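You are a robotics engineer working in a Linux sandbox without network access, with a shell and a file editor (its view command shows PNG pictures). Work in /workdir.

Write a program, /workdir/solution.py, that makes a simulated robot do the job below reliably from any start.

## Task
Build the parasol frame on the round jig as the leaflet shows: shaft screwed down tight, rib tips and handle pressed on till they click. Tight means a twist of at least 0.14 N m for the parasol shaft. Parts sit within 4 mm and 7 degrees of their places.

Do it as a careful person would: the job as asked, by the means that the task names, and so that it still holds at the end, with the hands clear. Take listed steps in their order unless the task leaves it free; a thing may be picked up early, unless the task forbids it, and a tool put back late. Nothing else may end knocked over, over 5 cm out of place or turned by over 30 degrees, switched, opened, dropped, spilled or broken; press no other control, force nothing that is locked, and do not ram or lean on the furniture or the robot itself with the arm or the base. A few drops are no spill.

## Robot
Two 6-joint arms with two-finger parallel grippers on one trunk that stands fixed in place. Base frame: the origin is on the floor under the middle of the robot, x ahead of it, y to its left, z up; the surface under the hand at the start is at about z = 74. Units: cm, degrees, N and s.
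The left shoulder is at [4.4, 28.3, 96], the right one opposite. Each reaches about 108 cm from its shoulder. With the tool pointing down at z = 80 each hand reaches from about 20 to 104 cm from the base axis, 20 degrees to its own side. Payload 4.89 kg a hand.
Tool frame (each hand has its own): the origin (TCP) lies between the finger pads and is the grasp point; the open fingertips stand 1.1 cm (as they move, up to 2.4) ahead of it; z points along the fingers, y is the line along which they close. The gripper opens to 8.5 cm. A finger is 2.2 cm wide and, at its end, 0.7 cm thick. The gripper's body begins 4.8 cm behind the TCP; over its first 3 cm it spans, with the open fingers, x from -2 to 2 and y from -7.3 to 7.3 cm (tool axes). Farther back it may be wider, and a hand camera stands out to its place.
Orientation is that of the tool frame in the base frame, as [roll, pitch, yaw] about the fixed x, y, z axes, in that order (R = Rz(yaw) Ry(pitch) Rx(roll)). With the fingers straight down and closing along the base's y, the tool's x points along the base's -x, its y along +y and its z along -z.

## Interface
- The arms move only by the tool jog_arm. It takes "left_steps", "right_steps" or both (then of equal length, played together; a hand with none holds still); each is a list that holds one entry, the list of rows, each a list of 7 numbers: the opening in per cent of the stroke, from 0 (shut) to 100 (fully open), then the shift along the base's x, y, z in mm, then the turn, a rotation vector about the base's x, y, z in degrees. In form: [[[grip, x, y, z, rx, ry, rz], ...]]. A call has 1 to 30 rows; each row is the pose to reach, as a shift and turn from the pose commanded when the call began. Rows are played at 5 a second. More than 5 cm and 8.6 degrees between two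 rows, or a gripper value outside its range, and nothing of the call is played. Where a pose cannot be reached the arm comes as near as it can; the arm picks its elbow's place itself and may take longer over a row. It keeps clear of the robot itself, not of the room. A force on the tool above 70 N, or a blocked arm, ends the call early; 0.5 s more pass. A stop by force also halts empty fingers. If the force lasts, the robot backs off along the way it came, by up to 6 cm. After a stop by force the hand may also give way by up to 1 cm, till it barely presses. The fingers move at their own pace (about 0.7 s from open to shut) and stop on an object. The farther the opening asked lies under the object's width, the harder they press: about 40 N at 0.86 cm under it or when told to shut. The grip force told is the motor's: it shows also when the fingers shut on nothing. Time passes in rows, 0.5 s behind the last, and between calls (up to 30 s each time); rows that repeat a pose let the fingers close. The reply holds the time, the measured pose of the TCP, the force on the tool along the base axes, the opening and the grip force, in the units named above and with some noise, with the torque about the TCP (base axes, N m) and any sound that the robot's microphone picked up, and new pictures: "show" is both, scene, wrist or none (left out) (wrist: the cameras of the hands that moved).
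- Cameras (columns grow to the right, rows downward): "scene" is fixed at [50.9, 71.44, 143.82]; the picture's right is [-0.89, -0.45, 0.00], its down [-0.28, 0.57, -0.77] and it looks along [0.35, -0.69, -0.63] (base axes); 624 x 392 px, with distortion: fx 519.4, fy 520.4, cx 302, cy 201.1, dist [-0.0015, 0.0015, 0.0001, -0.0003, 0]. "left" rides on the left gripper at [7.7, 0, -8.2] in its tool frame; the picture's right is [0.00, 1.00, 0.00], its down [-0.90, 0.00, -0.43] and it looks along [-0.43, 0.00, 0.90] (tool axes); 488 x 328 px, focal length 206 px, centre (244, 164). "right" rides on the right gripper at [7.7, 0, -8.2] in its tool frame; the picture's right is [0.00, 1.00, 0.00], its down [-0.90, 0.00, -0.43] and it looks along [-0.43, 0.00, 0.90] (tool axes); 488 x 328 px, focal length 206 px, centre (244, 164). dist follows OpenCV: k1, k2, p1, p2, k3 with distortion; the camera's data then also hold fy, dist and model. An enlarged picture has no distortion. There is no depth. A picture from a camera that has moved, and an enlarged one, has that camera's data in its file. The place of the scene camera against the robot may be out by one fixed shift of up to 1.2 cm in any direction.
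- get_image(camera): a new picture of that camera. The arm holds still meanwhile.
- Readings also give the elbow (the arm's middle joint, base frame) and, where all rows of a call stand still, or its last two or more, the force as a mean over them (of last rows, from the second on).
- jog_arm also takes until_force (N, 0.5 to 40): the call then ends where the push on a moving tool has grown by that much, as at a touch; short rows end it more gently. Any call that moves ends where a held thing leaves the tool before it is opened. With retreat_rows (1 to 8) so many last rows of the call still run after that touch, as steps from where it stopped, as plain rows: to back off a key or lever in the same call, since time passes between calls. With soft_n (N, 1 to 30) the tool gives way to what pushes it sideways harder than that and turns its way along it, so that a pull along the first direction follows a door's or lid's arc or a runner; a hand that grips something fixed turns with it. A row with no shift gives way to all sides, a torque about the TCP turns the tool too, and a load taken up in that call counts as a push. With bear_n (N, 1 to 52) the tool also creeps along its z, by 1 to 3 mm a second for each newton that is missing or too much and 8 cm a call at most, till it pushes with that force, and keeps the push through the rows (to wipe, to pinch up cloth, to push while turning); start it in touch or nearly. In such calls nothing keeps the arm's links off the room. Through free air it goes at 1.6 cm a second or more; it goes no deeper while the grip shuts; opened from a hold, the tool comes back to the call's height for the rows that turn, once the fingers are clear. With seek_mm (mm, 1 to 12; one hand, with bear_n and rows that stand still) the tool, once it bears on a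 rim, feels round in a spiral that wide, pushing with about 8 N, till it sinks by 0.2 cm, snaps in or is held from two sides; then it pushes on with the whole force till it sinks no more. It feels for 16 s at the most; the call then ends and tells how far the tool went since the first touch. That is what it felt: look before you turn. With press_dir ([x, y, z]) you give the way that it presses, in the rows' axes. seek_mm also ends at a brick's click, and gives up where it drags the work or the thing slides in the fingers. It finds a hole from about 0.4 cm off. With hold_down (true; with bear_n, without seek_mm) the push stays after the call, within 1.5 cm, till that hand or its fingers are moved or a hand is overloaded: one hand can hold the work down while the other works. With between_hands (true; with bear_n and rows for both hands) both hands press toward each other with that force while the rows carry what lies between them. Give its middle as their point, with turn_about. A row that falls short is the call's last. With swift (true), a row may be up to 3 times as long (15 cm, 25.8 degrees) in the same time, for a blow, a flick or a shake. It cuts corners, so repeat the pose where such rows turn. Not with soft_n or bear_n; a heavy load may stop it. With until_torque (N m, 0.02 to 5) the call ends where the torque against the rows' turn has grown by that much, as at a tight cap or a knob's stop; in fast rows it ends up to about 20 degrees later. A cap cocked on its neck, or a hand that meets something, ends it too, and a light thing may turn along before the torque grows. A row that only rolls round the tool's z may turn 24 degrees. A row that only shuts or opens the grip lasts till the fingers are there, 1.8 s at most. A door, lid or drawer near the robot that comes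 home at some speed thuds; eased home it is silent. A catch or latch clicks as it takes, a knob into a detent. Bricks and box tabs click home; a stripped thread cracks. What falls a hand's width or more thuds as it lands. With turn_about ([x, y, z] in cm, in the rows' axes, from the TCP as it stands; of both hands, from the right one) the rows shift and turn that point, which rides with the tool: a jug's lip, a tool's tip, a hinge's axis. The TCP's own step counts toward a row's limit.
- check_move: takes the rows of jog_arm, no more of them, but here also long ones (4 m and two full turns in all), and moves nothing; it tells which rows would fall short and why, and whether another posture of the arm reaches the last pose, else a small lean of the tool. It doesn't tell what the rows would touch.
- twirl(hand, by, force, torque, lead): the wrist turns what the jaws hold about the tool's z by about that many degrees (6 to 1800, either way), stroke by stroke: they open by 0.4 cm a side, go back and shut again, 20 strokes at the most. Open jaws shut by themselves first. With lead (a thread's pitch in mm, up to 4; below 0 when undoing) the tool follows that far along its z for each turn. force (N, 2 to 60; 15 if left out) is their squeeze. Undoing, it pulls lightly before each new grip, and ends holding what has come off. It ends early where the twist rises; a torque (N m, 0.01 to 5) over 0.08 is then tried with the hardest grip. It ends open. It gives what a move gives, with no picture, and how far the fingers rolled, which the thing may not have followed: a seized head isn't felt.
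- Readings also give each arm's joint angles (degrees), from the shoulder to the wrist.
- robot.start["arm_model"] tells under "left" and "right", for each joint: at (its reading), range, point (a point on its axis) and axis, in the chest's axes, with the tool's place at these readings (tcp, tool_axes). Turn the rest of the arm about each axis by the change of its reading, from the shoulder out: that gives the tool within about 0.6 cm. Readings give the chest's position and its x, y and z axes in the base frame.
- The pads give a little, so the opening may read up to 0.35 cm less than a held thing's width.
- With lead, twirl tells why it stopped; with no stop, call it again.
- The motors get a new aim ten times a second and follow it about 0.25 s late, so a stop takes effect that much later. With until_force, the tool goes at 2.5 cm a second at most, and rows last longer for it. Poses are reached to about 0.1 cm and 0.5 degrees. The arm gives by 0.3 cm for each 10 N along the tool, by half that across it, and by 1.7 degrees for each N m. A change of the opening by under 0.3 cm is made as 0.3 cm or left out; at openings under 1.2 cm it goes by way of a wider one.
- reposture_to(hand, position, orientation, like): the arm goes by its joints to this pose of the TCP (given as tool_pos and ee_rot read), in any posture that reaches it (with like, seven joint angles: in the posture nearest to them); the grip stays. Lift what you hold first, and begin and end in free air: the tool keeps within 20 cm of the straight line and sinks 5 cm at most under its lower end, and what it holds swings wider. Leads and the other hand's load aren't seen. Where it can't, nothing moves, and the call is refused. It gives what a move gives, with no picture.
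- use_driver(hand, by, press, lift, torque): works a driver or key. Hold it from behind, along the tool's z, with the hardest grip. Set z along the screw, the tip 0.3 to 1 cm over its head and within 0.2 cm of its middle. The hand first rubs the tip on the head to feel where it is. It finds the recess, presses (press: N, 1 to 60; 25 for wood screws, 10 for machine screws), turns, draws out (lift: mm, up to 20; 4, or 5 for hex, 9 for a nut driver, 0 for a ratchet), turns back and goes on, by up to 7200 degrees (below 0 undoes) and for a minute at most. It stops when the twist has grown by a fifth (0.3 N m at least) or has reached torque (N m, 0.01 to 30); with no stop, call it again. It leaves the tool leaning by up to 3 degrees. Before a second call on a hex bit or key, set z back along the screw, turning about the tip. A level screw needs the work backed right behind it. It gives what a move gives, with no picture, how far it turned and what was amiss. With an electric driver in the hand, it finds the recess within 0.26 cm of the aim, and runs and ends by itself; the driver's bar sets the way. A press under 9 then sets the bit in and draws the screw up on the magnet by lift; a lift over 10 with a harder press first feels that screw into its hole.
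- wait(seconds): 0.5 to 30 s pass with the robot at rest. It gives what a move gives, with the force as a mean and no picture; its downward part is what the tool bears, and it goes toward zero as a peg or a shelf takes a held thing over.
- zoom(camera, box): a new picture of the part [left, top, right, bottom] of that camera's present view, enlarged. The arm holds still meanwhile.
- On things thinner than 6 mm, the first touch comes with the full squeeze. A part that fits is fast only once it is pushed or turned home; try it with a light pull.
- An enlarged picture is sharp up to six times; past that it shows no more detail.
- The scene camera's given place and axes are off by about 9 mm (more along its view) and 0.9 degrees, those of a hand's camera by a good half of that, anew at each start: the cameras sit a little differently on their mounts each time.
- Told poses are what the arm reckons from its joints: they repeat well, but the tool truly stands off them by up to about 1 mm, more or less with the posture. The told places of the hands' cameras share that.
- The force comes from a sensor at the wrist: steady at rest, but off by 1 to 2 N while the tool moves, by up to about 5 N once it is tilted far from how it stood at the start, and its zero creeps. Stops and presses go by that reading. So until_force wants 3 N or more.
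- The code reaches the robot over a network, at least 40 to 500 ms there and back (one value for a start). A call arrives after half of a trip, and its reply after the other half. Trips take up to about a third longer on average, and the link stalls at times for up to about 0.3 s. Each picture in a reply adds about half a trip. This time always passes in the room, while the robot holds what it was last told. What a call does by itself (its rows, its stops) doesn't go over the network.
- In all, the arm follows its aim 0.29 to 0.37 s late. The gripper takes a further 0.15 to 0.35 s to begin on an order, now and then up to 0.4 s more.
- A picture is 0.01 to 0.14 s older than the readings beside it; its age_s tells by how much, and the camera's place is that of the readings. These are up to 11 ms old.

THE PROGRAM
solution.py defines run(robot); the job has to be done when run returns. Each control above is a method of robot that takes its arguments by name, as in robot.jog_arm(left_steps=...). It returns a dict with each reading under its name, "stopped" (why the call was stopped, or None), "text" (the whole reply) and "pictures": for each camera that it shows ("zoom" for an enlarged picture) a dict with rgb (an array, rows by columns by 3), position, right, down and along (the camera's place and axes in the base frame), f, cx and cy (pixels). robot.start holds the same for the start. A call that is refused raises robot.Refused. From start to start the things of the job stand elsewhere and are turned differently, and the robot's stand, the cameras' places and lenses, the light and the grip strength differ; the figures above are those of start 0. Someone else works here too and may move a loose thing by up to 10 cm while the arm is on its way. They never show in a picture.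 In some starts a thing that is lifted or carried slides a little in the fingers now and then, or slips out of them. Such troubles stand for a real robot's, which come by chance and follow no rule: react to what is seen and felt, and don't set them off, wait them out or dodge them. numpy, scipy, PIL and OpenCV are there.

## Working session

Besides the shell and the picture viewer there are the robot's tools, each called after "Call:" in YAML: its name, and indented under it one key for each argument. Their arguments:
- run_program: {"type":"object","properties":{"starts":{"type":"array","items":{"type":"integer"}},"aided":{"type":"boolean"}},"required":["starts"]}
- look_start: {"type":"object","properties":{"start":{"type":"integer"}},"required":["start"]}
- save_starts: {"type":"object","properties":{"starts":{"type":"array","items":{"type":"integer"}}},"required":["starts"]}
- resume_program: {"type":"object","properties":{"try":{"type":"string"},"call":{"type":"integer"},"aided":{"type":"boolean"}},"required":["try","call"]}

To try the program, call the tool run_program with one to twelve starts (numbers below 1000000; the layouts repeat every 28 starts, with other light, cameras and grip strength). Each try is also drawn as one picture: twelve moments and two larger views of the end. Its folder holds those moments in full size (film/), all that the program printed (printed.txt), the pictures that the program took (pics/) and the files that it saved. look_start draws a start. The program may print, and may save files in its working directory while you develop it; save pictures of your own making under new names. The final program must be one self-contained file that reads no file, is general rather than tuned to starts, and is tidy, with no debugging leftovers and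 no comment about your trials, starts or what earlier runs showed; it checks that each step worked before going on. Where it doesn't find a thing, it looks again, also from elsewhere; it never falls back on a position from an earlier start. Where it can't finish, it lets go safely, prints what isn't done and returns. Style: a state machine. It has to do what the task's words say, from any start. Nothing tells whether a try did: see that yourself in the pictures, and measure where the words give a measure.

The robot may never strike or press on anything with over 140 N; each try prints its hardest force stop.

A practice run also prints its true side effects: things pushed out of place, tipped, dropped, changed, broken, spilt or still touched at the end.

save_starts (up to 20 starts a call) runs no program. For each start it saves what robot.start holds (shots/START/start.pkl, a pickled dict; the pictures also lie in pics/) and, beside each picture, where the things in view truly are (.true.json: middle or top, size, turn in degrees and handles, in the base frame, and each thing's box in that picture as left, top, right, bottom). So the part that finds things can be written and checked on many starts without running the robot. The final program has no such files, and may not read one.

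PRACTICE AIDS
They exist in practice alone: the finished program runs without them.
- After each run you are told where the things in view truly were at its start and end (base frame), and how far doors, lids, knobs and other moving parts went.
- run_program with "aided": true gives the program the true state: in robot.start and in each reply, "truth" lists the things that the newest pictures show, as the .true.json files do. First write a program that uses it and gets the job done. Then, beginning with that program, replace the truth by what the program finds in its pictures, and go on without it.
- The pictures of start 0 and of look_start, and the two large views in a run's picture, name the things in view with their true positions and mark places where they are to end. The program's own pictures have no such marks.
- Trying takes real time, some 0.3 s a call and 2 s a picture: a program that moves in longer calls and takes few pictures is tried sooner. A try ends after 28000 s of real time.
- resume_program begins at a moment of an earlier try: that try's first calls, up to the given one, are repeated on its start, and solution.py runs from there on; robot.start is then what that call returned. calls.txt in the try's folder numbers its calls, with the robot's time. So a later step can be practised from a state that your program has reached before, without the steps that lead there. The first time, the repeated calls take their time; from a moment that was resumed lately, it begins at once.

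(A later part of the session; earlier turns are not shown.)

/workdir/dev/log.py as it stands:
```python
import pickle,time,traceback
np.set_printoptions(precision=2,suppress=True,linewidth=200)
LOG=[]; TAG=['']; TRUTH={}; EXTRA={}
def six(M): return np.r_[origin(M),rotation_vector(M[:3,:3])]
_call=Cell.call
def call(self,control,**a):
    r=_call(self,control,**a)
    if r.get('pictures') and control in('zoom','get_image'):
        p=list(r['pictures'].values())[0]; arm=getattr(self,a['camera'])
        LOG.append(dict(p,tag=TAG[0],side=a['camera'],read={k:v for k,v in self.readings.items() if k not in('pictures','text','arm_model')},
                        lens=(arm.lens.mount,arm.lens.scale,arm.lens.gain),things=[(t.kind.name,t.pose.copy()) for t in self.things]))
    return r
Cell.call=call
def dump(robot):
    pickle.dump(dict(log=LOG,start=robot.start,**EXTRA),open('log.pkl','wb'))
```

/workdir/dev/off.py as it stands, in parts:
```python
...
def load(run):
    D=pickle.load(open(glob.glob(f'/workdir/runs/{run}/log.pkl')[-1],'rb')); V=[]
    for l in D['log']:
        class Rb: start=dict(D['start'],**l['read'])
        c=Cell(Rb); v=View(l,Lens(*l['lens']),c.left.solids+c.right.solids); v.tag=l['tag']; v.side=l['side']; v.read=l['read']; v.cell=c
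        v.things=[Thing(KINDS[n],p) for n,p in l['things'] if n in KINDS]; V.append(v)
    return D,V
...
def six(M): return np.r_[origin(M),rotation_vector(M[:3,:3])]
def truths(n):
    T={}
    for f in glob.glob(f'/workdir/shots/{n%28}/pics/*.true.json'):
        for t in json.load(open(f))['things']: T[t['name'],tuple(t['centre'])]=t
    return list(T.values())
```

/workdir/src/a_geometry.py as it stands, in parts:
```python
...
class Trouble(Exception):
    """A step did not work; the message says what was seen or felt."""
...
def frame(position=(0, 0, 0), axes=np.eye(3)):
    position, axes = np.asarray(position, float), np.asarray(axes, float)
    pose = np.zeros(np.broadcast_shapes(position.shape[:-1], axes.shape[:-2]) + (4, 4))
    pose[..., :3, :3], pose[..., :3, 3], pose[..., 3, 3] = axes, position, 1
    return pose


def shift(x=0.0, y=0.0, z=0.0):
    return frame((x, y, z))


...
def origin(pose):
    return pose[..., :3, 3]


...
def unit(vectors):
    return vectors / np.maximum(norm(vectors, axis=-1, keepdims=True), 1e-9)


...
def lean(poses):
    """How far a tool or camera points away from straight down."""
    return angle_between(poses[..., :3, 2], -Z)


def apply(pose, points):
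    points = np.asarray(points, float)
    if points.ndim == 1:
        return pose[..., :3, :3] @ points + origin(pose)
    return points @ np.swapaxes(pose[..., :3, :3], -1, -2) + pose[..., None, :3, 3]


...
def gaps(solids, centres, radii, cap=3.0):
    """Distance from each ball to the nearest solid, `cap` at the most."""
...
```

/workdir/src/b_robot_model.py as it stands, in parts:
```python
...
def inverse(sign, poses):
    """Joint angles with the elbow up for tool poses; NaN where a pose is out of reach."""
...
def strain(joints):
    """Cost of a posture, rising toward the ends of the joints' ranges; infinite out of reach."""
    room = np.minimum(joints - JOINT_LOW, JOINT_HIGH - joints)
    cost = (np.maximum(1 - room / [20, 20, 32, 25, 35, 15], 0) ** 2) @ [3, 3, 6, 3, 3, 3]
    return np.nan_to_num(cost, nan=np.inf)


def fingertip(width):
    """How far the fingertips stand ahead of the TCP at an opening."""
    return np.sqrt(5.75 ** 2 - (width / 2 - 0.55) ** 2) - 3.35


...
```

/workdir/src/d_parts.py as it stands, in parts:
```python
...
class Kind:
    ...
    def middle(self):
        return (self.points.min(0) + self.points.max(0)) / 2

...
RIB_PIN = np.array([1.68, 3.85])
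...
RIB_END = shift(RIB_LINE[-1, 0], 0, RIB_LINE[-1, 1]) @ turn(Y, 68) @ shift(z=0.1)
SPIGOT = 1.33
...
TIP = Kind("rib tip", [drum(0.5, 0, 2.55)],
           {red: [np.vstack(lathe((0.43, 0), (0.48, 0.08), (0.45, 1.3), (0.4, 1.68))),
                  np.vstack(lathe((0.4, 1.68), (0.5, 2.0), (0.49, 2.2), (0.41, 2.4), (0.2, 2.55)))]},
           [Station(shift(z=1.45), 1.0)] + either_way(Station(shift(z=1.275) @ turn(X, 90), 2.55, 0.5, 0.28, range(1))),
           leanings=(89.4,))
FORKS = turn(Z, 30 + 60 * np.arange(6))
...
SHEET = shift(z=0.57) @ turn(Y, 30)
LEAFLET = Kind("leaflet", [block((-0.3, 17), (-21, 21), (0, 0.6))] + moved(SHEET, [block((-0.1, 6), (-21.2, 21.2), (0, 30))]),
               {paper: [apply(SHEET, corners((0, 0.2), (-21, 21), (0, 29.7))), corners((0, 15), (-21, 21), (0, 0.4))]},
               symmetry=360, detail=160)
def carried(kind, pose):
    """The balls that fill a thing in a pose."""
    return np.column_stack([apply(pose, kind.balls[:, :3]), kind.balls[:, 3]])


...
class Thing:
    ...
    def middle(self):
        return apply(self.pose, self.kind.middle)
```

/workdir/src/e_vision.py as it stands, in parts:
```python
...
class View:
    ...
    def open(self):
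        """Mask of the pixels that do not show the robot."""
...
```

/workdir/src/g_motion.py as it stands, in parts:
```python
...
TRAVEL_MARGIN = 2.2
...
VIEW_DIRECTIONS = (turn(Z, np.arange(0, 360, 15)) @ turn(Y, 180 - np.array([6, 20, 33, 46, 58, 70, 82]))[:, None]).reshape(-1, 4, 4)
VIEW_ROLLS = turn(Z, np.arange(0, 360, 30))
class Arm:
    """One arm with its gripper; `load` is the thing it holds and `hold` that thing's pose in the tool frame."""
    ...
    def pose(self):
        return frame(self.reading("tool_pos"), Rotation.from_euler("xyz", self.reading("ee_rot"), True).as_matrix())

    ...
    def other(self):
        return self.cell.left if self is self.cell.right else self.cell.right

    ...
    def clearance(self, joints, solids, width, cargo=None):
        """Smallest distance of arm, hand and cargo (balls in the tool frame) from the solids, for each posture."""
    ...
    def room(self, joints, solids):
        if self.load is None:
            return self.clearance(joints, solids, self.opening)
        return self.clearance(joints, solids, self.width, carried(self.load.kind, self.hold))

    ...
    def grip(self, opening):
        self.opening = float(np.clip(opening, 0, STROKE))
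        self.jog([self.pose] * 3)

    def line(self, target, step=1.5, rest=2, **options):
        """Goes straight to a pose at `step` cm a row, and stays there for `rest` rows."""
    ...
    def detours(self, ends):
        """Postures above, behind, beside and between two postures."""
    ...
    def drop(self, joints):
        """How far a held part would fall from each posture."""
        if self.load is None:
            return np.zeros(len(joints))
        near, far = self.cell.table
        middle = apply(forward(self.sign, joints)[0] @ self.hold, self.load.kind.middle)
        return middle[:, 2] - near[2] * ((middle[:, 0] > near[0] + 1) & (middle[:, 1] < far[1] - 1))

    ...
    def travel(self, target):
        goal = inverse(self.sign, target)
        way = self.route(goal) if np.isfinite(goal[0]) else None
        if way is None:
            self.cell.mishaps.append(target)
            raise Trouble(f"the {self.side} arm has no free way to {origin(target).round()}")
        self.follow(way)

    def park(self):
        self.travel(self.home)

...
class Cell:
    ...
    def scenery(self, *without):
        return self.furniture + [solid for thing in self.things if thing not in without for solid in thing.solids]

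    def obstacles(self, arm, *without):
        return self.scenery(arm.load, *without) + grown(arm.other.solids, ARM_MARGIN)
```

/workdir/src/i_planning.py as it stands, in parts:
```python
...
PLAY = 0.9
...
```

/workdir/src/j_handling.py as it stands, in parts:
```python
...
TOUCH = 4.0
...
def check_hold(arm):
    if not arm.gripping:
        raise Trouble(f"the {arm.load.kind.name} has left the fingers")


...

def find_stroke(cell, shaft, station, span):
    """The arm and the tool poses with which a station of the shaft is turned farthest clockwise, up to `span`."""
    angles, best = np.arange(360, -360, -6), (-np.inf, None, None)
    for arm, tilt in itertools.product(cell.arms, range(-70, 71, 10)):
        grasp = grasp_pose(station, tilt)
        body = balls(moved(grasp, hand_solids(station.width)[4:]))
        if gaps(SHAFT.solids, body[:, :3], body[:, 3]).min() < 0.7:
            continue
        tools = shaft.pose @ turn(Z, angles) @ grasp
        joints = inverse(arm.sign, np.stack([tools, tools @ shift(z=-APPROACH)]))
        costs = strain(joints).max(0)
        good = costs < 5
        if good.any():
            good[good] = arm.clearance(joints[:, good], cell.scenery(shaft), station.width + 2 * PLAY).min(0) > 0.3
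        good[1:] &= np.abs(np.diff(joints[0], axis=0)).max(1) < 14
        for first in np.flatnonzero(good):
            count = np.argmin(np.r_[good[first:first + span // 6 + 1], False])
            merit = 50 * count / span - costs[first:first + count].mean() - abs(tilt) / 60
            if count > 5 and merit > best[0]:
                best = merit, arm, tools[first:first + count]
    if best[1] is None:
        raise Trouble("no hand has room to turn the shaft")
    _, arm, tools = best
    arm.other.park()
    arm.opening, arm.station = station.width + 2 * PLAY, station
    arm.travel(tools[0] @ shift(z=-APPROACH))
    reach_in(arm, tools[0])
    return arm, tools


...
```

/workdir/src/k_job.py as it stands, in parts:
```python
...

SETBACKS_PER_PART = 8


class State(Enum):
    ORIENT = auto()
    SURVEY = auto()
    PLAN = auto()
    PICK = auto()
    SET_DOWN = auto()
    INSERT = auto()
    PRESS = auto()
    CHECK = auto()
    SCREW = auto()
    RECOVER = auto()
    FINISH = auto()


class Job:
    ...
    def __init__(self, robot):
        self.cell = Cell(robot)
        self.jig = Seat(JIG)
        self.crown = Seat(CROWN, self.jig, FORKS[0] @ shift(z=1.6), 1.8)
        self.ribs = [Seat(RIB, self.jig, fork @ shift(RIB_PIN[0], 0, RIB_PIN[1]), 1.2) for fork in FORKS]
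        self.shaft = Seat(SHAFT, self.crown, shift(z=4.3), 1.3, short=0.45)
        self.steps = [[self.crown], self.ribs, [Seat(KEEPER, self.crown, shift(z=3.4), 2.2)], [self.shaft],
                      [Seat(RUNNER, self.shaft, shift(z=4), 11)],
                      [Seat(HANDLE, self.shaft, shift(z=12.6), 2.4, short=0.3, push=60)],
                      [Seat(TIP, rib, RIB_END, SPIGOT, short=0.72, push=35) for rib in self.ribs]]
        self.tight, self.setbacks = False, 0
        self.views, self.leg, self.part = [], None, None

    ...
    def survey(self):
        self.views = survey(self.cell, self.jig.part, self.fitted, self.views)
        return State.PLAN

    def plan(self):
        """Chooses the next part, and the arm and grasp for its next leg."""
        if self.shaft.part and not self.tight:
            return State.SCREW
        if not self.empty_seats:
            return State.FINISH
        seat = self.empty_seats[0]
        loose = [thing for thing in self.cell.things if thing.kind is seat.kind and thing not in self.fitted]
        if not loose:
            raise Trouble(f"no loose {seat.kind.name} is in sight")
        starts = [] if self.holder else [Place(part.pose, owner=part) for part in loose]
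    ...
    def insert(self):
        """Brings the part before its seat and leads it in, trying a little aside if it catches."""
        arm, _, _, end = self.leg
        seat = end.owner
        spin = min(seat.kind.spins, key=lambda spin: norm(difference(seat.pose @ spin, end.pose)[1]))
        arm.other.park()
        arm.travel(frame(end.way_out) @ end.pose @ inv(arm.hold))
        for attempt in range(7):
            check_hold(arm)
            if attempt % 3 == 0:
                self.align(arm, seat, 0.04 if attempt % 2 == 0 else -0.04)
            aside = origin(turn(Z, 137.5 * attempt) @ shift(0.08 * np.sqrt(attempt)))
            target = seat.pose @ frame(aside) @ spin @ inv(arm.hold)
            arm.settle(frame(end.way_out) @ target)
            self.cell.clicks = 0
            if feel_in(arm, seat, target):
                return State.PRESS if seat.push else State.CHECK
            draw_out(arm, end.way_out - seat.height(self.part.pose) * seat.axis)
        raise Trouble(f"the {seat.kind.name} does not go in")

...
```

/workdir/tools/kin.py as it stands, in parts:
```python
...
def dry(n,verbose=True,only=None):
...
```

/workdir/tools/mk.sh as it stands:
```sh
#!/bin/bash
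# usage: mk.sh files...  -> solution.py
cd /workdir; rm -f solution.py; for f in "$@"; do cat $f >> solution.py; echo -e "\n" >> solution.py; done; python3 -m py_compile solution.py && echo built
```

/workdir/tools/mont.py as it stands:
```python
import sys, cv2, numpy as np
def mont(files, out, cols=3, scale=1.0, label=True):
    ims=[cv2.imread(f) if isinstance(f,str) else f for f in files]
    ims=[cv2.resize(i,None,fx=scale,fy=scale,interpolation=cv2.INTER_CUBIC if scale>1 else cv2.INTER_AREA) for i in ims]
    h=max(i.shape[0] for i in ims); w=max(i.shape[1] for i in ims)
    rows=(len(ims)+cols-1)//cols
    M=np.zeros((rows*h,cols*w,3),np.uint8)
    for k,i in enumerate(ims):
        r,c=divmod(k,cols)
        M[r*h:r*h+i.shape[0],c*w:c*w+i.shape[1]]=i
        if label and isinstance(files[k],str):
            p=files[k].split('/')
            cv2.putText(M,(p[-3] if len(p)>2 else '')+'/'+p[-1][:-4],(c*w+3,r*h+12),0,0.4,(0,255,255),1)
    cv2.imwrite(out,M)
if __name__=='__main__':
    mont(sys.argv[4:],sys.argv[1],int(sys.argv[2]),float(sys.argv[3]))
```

```bash
cd /workdir && cat > tmp/t1.py <<'E'
exec(open('/workdir/tools/kin.py').read().split("if __name__")[0])
_r=Arm.route
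def r(s,goal,margin=TRAVEL_MARGIN):
    w=_r(s,goal,margin)
    if w is None and margin==TRAVEL_MARGIN:
        n=np.array([s.joints,goal]); print('joints',n.round(),'room',s.room(n,s.cell.obstacles(s)))
        print([(t.kind.name,x) for t in s.cell.things if t is not s.load and (x:=s.room(n,t.solids)).min()<1.5],s.room(n,s.cell.furniture),s.room(n,s.other.parked))
        d=s.detours(n); print(len(d),(s.room(d,s.cell.obstacles(s))>2.2).sum())
    return w
Arm.route=r
for n in(13,5,11): dry(n,False,only=['rib tip'])
E
python3 tmp/t1.py
```

```text
joints [[  35.   61.   51.  118.   98. -131.]
 [   9.   71.   40.  154.   85. -143.]] room [ 1.93 -0.4 ]
[('leaflet', array([ 3. , -0.4], dtype=float32)), ('rib', array([3.  , 0.69], dtype=float32))] [3. 3.] [3. 3.]
211 154
== 13 t=43 calls=16 legs=3
b tip l st0 c2.0 lean 11>43 [ 71. -15.]>seat 30 p0.4s
TROUBLE the left arm has no free way to [103.  11.  85.]
joints [[ 38.  69.  31. 101.  90.  -7.]
 [ 14.  71.  36. 143.  82.  40.]] room [1.35 0.7 ]
[('rib', array([3. , 0.7], dtype=float32)), ('rib', array([1.35, 3.  ], dtype=float32))] [3. 3.] [3. 3.]
202 139
== 5 t=52 calls=17 legs=3
b tip l st0 c0.8 lean 1>37 [ 66. -22.]>seat 30 p0.4s
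TROUBLE the left arm has no free way to [99.  2. 85.]
joints [[ -5.  63.  44. 108.  90.  -5.]
 [ 18.  60.  50. 132.  75. -66.]] room [2.7 0.7]
[('rib', array([3. , 0.7], dtype=float32))] [3. 3.] [3. 3.]
213 159
== 11 t=163 calls=55 legs=7
b tip r st0 c0.8 lean 1>26 [ 91. -36.]>seat 90 p0.3s
TROUBLE the right arm has no free way to [87.  6. 85.]
```

```bash
cd /workdir && tools/e <<'E'
sub('g_','''                clear = (self.room(path, solids) > need).all()
                costs[i, j] = clear * max(costs[i, j], 12 + lengths[i, j] * (0.8 + self.drop(path).mean() / 8))
''','''                if (self.room(path, solids) > need).all():
                    costs[i, j] = max(costs[i, j], 12 + lengths[i, j] * (0.6 + self.drop(path).mean() / 8))
                else:
                    costs[i, j] = 0
                    costs[i] *= 1.1
                    costs[:, j] *= 1.1
''')
E
python3 tmp/t1.py; python3 - <<'E'
exec(open('/workdir/dev/off.py').read())
LAY=pickle.load(open('/workdir/tmp/lay.pkl','rb'))
for n in range(14):
    T=truths(n); print(n,[(t['name'][-7:],t['centre'],t.get('yaw')) for t in T if 'leaf' in t['name'] or 'jig' in t['name']],end=' ')
    if n in LAY:
        L=dict(LAY[n]); lf=Thing(LEAFLET,L['leaflet']); j=L['jig']
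        print(six(inv(frame(origin(j)))@lf.pose)[[0,1,5]],[round(float(gaps(lf.solids,c[:,:3],c[:,3],cap=20).min()),1) for f in FORKS for c in [carried(TIP,j@f@shift(RIB_PIN[0],0,RIB_PIN[1])@RIB_END@shift(z=SPIGOT))] if (j@f)[0,0]>.5],end='')
    print()
E
```

```text
joints [[  35.   61.   51.  118.   98. -131.]
 [   9.   71.   40.  154.   85. -143.]] room [ 1.93 -0.4 ]
[('leaflet', array([ 3. , -0.4], dtype=float32)), ('rib', array([3.  , 0.69], dtype=float32))] [3. 3.] [3. 3.]
211 154
== 13 t=43 calls=16 legs=3
b tip l st0 c2.0 lean 11>43 [ 71. -15.]>seat 30 p0.5s
TROUBLE the left arm has no free way to [103.  11.  85.]
== 5 t=418 calls=150 legs=12
b tip r st1 c1.3 lean 1>1 [ 72. -37.]>[ 91. -30.] p7.0s h11 7.2s
b tip r st0 c0.8 lean 1>22 [ 91. -30.]>seat -150 p0.1s h14 d29 y20 ax83 hid0.4 0.8s
== 11 t=403 calls=141 legs=12
b tip r st1 c1.3 lean 1>1 [ 79. -36.]>[ 92. -37.] p8.4s h7 8.7s
b tip r st0 c0.8 lean 1>22 [ 92. -37.]>seat -150 p0.1s h17 d29 y20 ax83 hid0.4 0.8s
0 [] [17.11  2.97 -0.93] [3.2, 3.5]
1 [] 
2 [] 
3 [] 
4 [] 
5 [] [16.24  5.54 -4.11] [1.7, 2.9]
6 [] 
7 [] 
8 [] [14.08 -6.27  2.81] [0.9, 0.1]
9 [] [17.55  1.97 -0.07] [3.8, 3.7]
10 [] 
11 [] [14.26  7.3   4.17] [2.0, 0.7]
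12 [] 
13 [] [13.2  10.8   1.82] [-0.0, 0.5]
```

```bash
cd /workdir && tools/e <<'E'
sub('j_','''def find_stroke(''','''def back_off(arm):
    """Draws the hand a little away from whatever it is close to."""
    solids = arm.cell.obstacles(arm)
    if arm.room(arm.joints[None], solids)[0] > 0.6:
        return
    back = -arm.pose[:3, 2]
    poses = frame(np.multiply.outer([1, 2, 3], unit(np.array([back, back + Z, Z])))) @ arm.pose
    joints = inverse(arm.sign, poses)
    rooms = [arm.room(way, solids).sum() if np.isfinite(way).all() else -np.inf for way in joints.swapaxes(0, 1)]
    arm.line(poses[-1, np.argmax(rooms)], step=0.45, until_force=3 * TOUCH)


def push_back(cell, leaflet, distance):
    """Slides the leaflet backward, with the fingertips low on its middle."""
    way, choices = frame(distance * leaflet.pose[:3, 0]), []
    tools = (VIEW_DIRECTIONS[:, None] @ VIEW_ROLLS).reshape(-1, 4, 4) @ shift(z=-fingertip(1))
    tools = frame(apply(leaflet.pose @ SHEET, [-2.6, 0, 3])) @ tools
    for arm in cell.arms:
        joints = inverse(arm.sign, np.stack([tools, frame(2.5 * leaflet.pose[:3, 0]) @ way @ tools]))
        costs = strain(joints).max(0) + np.abs(lean(tools) - 45) / 20 + 3 * np.abs(tools[:, :3, 1] @ leaflet.pose[:3, 0])
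        for i in np.argsort(costs)[:min(np.isfinite(costs).sum(), 40)]:
            gap = arm.clearance(joints[0, i], leaflet.solids, 1)
            if gap > 1 and arm.clearance(joints[:, i], cell.scenery(leaflet) + arm.other.parked, 1).min() > 0.8:
                choices.append((costs[i], gap, arm, tools[i]))
    if not choices:
        raise Trouble("no hand has room to slide the leaflet back")
    _, gap, arm, tool = min(choices, key=lambda choice: choice[0])
    arm.other.park()
    arm.opening = 1
    arm.travel(tool)
    arm.line(frame(gap / SHEET[0, 0] * leaflet.pose[:3, 0]) @ way @ tool, step=0.25, until_force=4 * TOUCH)
    arm.line(tool)
    leaflet.pose = way @ leaflet.pose


def find_stroke(''')
sub('k_','''    PLAN = auto()
''','''    MAKE_ROOM = auto()
    PLAN = auto()
''','''        self.views = survey(self.cell, self.jig.part, self.fitted, self.views)
        return State.PLAN
''','''        self.views = survey(self.cell, self.jig.part, self.fitted, self.views)
        return State.PLAN if self.roomy else State.MAKE_ROOM

    def make_room(self):
        """The leaflet may stand so close that the far rib tips cannot be put on; it is then slid back a little."""
        tips = np.vstack([carried(TIP, self.jig.part.pose @ rib.offset @ RIB_END @ shift(z=SPIGOT)) for rib in self.ribs])
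        self.roomy = True
        for leaflet in (thing for thing in self.cell.things if thing.kind is LEAFLET):
            if gaps(leaflet.solids, tips[:, :3], tips[:, 3]).min() < 1.6:
                push_back(self.cell, leaflet, LEAFLET_SHIFT)
                return State.SURVEY
        return State.PLAN
''','SETBACKS_PER_PART = 8\n','SETBACKS_PER_PART = 8\nLEAFLET_SHIFT = 2.8\n','self.tight, self.setbacks = False, 0','self.roomy, self.tight, self.setbacks = False, False, 0',
'''            if not arm.gripping:
                arm.load, arm.opening = None, max(arm.width, 1.5)
''','''            if arm.gripping != bool(arm.load):
                arm.load = None
                arm.grip(arm.width + PLAY)
            back_off(arm)
''',
'''        raise Trouble(f"the {seat.kind.name} does not go in")''','''        self.cell.mishaps.append(target)
        raise Trouble(f"the {seat.kind.name} does not go in")''')
sub('/workdir/tools/kin.py','''    out=[]
''','''    out=[]; out.append(str(job.make_room()))
''')
E
python3 tools/kin.py "rib tip" 13 8 | cut -c1-100 | grep -v 'st1'; tools/mk.sh src/*.py dev/log.py dev/j1.py
```

```text
== 13 t=411 calls=145 legs=13
State.SURVEY
b tip l st0 c0.8 lean 1>37 [ 71. -16.]>seat 30 p0.3s h35 d38 y89 ax147 hid0.0 2.8s
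b tip r st0 c0.8 lean 1>49 [ 81. -21.]>seat -30 p0.4s h16 d22 y30 ax119 hid0.3 1.2s
b tip l st0 c0.8 lean 9>12 [ 71. -16.]>seat 90 p0.3s h18 d29 y17 ax101 hid0.4 1.9s
b tip r st2 c2.0 lean 15>1 [ 70. -39.]>[ 92. -20.] p6.4s h12 6.7s
b tip r st0 c0.8 lean 9>12 [ 92. -20.]>seat -90 p0.3s h12 d29 y8 ax87 hid0.4 0.9s
b tip l st0 c0.8 lean 1>22 [ 71. -16.]>seat 150 p0.2s h17 d29 y20 ax83 hid0.4 1.1s
b tip r st0 c0.8 lean 1>22 [ 82. -22.]>seat -150 p0.2s h12 d29 y20 ax83 hid0.4 0.9s
built
Traceback (most recent call last):
  File "/workdir/tools/kin.py", line 62, in <module>
    for n in sys.argv[2:]: dry(int(n),True,None if sys.argv[1]=='all' else sys.argv[1].split(','))
                           ~~~^^^^^^^^^^^^^^^^^^^^^^^^^^^^^^^^^^^^^^^^^^^^^^^^^^^^^^^^^^^^^^^^^^^^
  File "/workdir/tools/kin.py", line 29, in dry
    out=[]; out.append(str(job.make_room()))
                           ~~~~~~~~~~~~~^^
  File "/workdir/src/k_job.py", line 77, in make_room
    push_back(self.cell, leaflet, LEAFLET_SHIFT)
    ~~~~~~~~~^^^^^^^^^^^^^^^^^^^^^^^^^^^^^^^^^^^
  File "/workdir/src/j_handling.py", line 143, in push_back
    raise Trouble("no hand has room to slide the leaflet back")
Trouble: no hand has room to slide the leaflet back
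```

```bash
cd /workdir && tools/e <<'E'
s=open('/workdir/src/j_handling.py').read()
a=s.index('def push_back('); b=s.index('def find_stroke(')
s=s[:a]+'''def push_back(cell, leaflet, distance):
    """Slides the leaflet backward, with the fingertips low on its middle."""
    way, best = leaflet.pose[:3, 0], (np.inf,)
    tools = (VIEW_DIRECTIONS[VIEW_DIRECTIONS[:, :3, 2] @ way > 0.3, None] @ VIEW_ROLLS).reshape(-1, 4, 4)
    tools = np.concatenate([frame(apply(leaflet.pose @ SHEET, [-2.6, 0, height])) @ tools @ shift(z=-fingertip(1))
                            for height in (3, 6.5)])
    for arm in cell.arms:
        joints = inverse(arm.sign, np.stack([tools, frame((distance + 2.5) * way) @ tools]))
        costs = strain(joints).max(0) + np.abs(lean(tools) - 45) / 20 + 3 * np.abs(tools[:, :3, 1] @ way) + tools[:, 2, 3] / 3
        for i in np.argsort(costs):
            if costs[i] < best[0] and arm.clearance(joints[:, i], cell.scenery(leaflet) + arm.other.parked, 1).min() > 0.6:
                best = costs[i], arm, tools[i], arm.clearance(joints[0, i], leaflet.solids, 1)
    if np.isinf(best[0]):
        raise Trouble("no hand has room to slide the leaflet back")
    _, arm, tool, gap = best
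    arm.other.park()
    arm.opening = 1
    arm.travel(tool)
    arm.line(frame((gap / SHEET[0, 0] + distance) * way) @ tool, step=0.25, until_force=4 * TOUCH)
    arm.line(tool)
    leaflet.pose = frame(distance * way) @ leaflet.pose


'''+s[b:]
open('/workdir/src/j_handling.py','w').write(s)
E
python3 tools/kin.py "rib tip" 8 | cut -c1-100 | grep -v 'st1'; python3 tools/kin.py crown 13 11; tools/mk.sh src/*.py dev/log.py dev/j1.py
```

```text
== 8 t=430 calls=145 legs=13
State.SURVEY
b tip r st0 c0.8 lean 1>49 [ 77. -18.]>seat -30 p0.4s h20 d38 y88 ax138 hid0.0 1.1s
b tip l st0 c0.8 lean 1>37 [74. 20.]>seat 30 p0.2s h15 d38 y89 ax147 hid0.0 0.9s
b tip r st0 c0.8 lean 9>12 [ 77. -18.]>seat -90 p0.3s h16 d38 y90 ax114 hid0.0 0.8s
b tip l st0 c0.8 lean 9>12 [75. 18.]>seat 90 p0.2s h12 d29 y17 ax101 hid0.4 0.8s
b tip r st0 c0.8 lean 1>22 [ 77. -18.]>seat -150 p0.1s h12 d29 y20 ax83 hid0.4 0.7s
b tip r st0 c0.8 lean 9>12 [ 77. -18.]>seat 150 p0.2s h17 d29 y90 ax35 hid0.0 0.7s
== 13 t=51 calls=15 legs=2
State.SURVEY
crown r st2 c0.0 lean 10>10 [ 92. -30.]>seat -152 p0.3s h12 d29 y13 ax82 hid0.2 0.9s
== 11 t=53 calls=17 legs=2
State.SURVEY
crown r st2 c0.0 lean 0>0 [ 91. -31.]>seat -154 p0.2s h13 d29 y13 ax82 hid0.2 0.8s
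built
```

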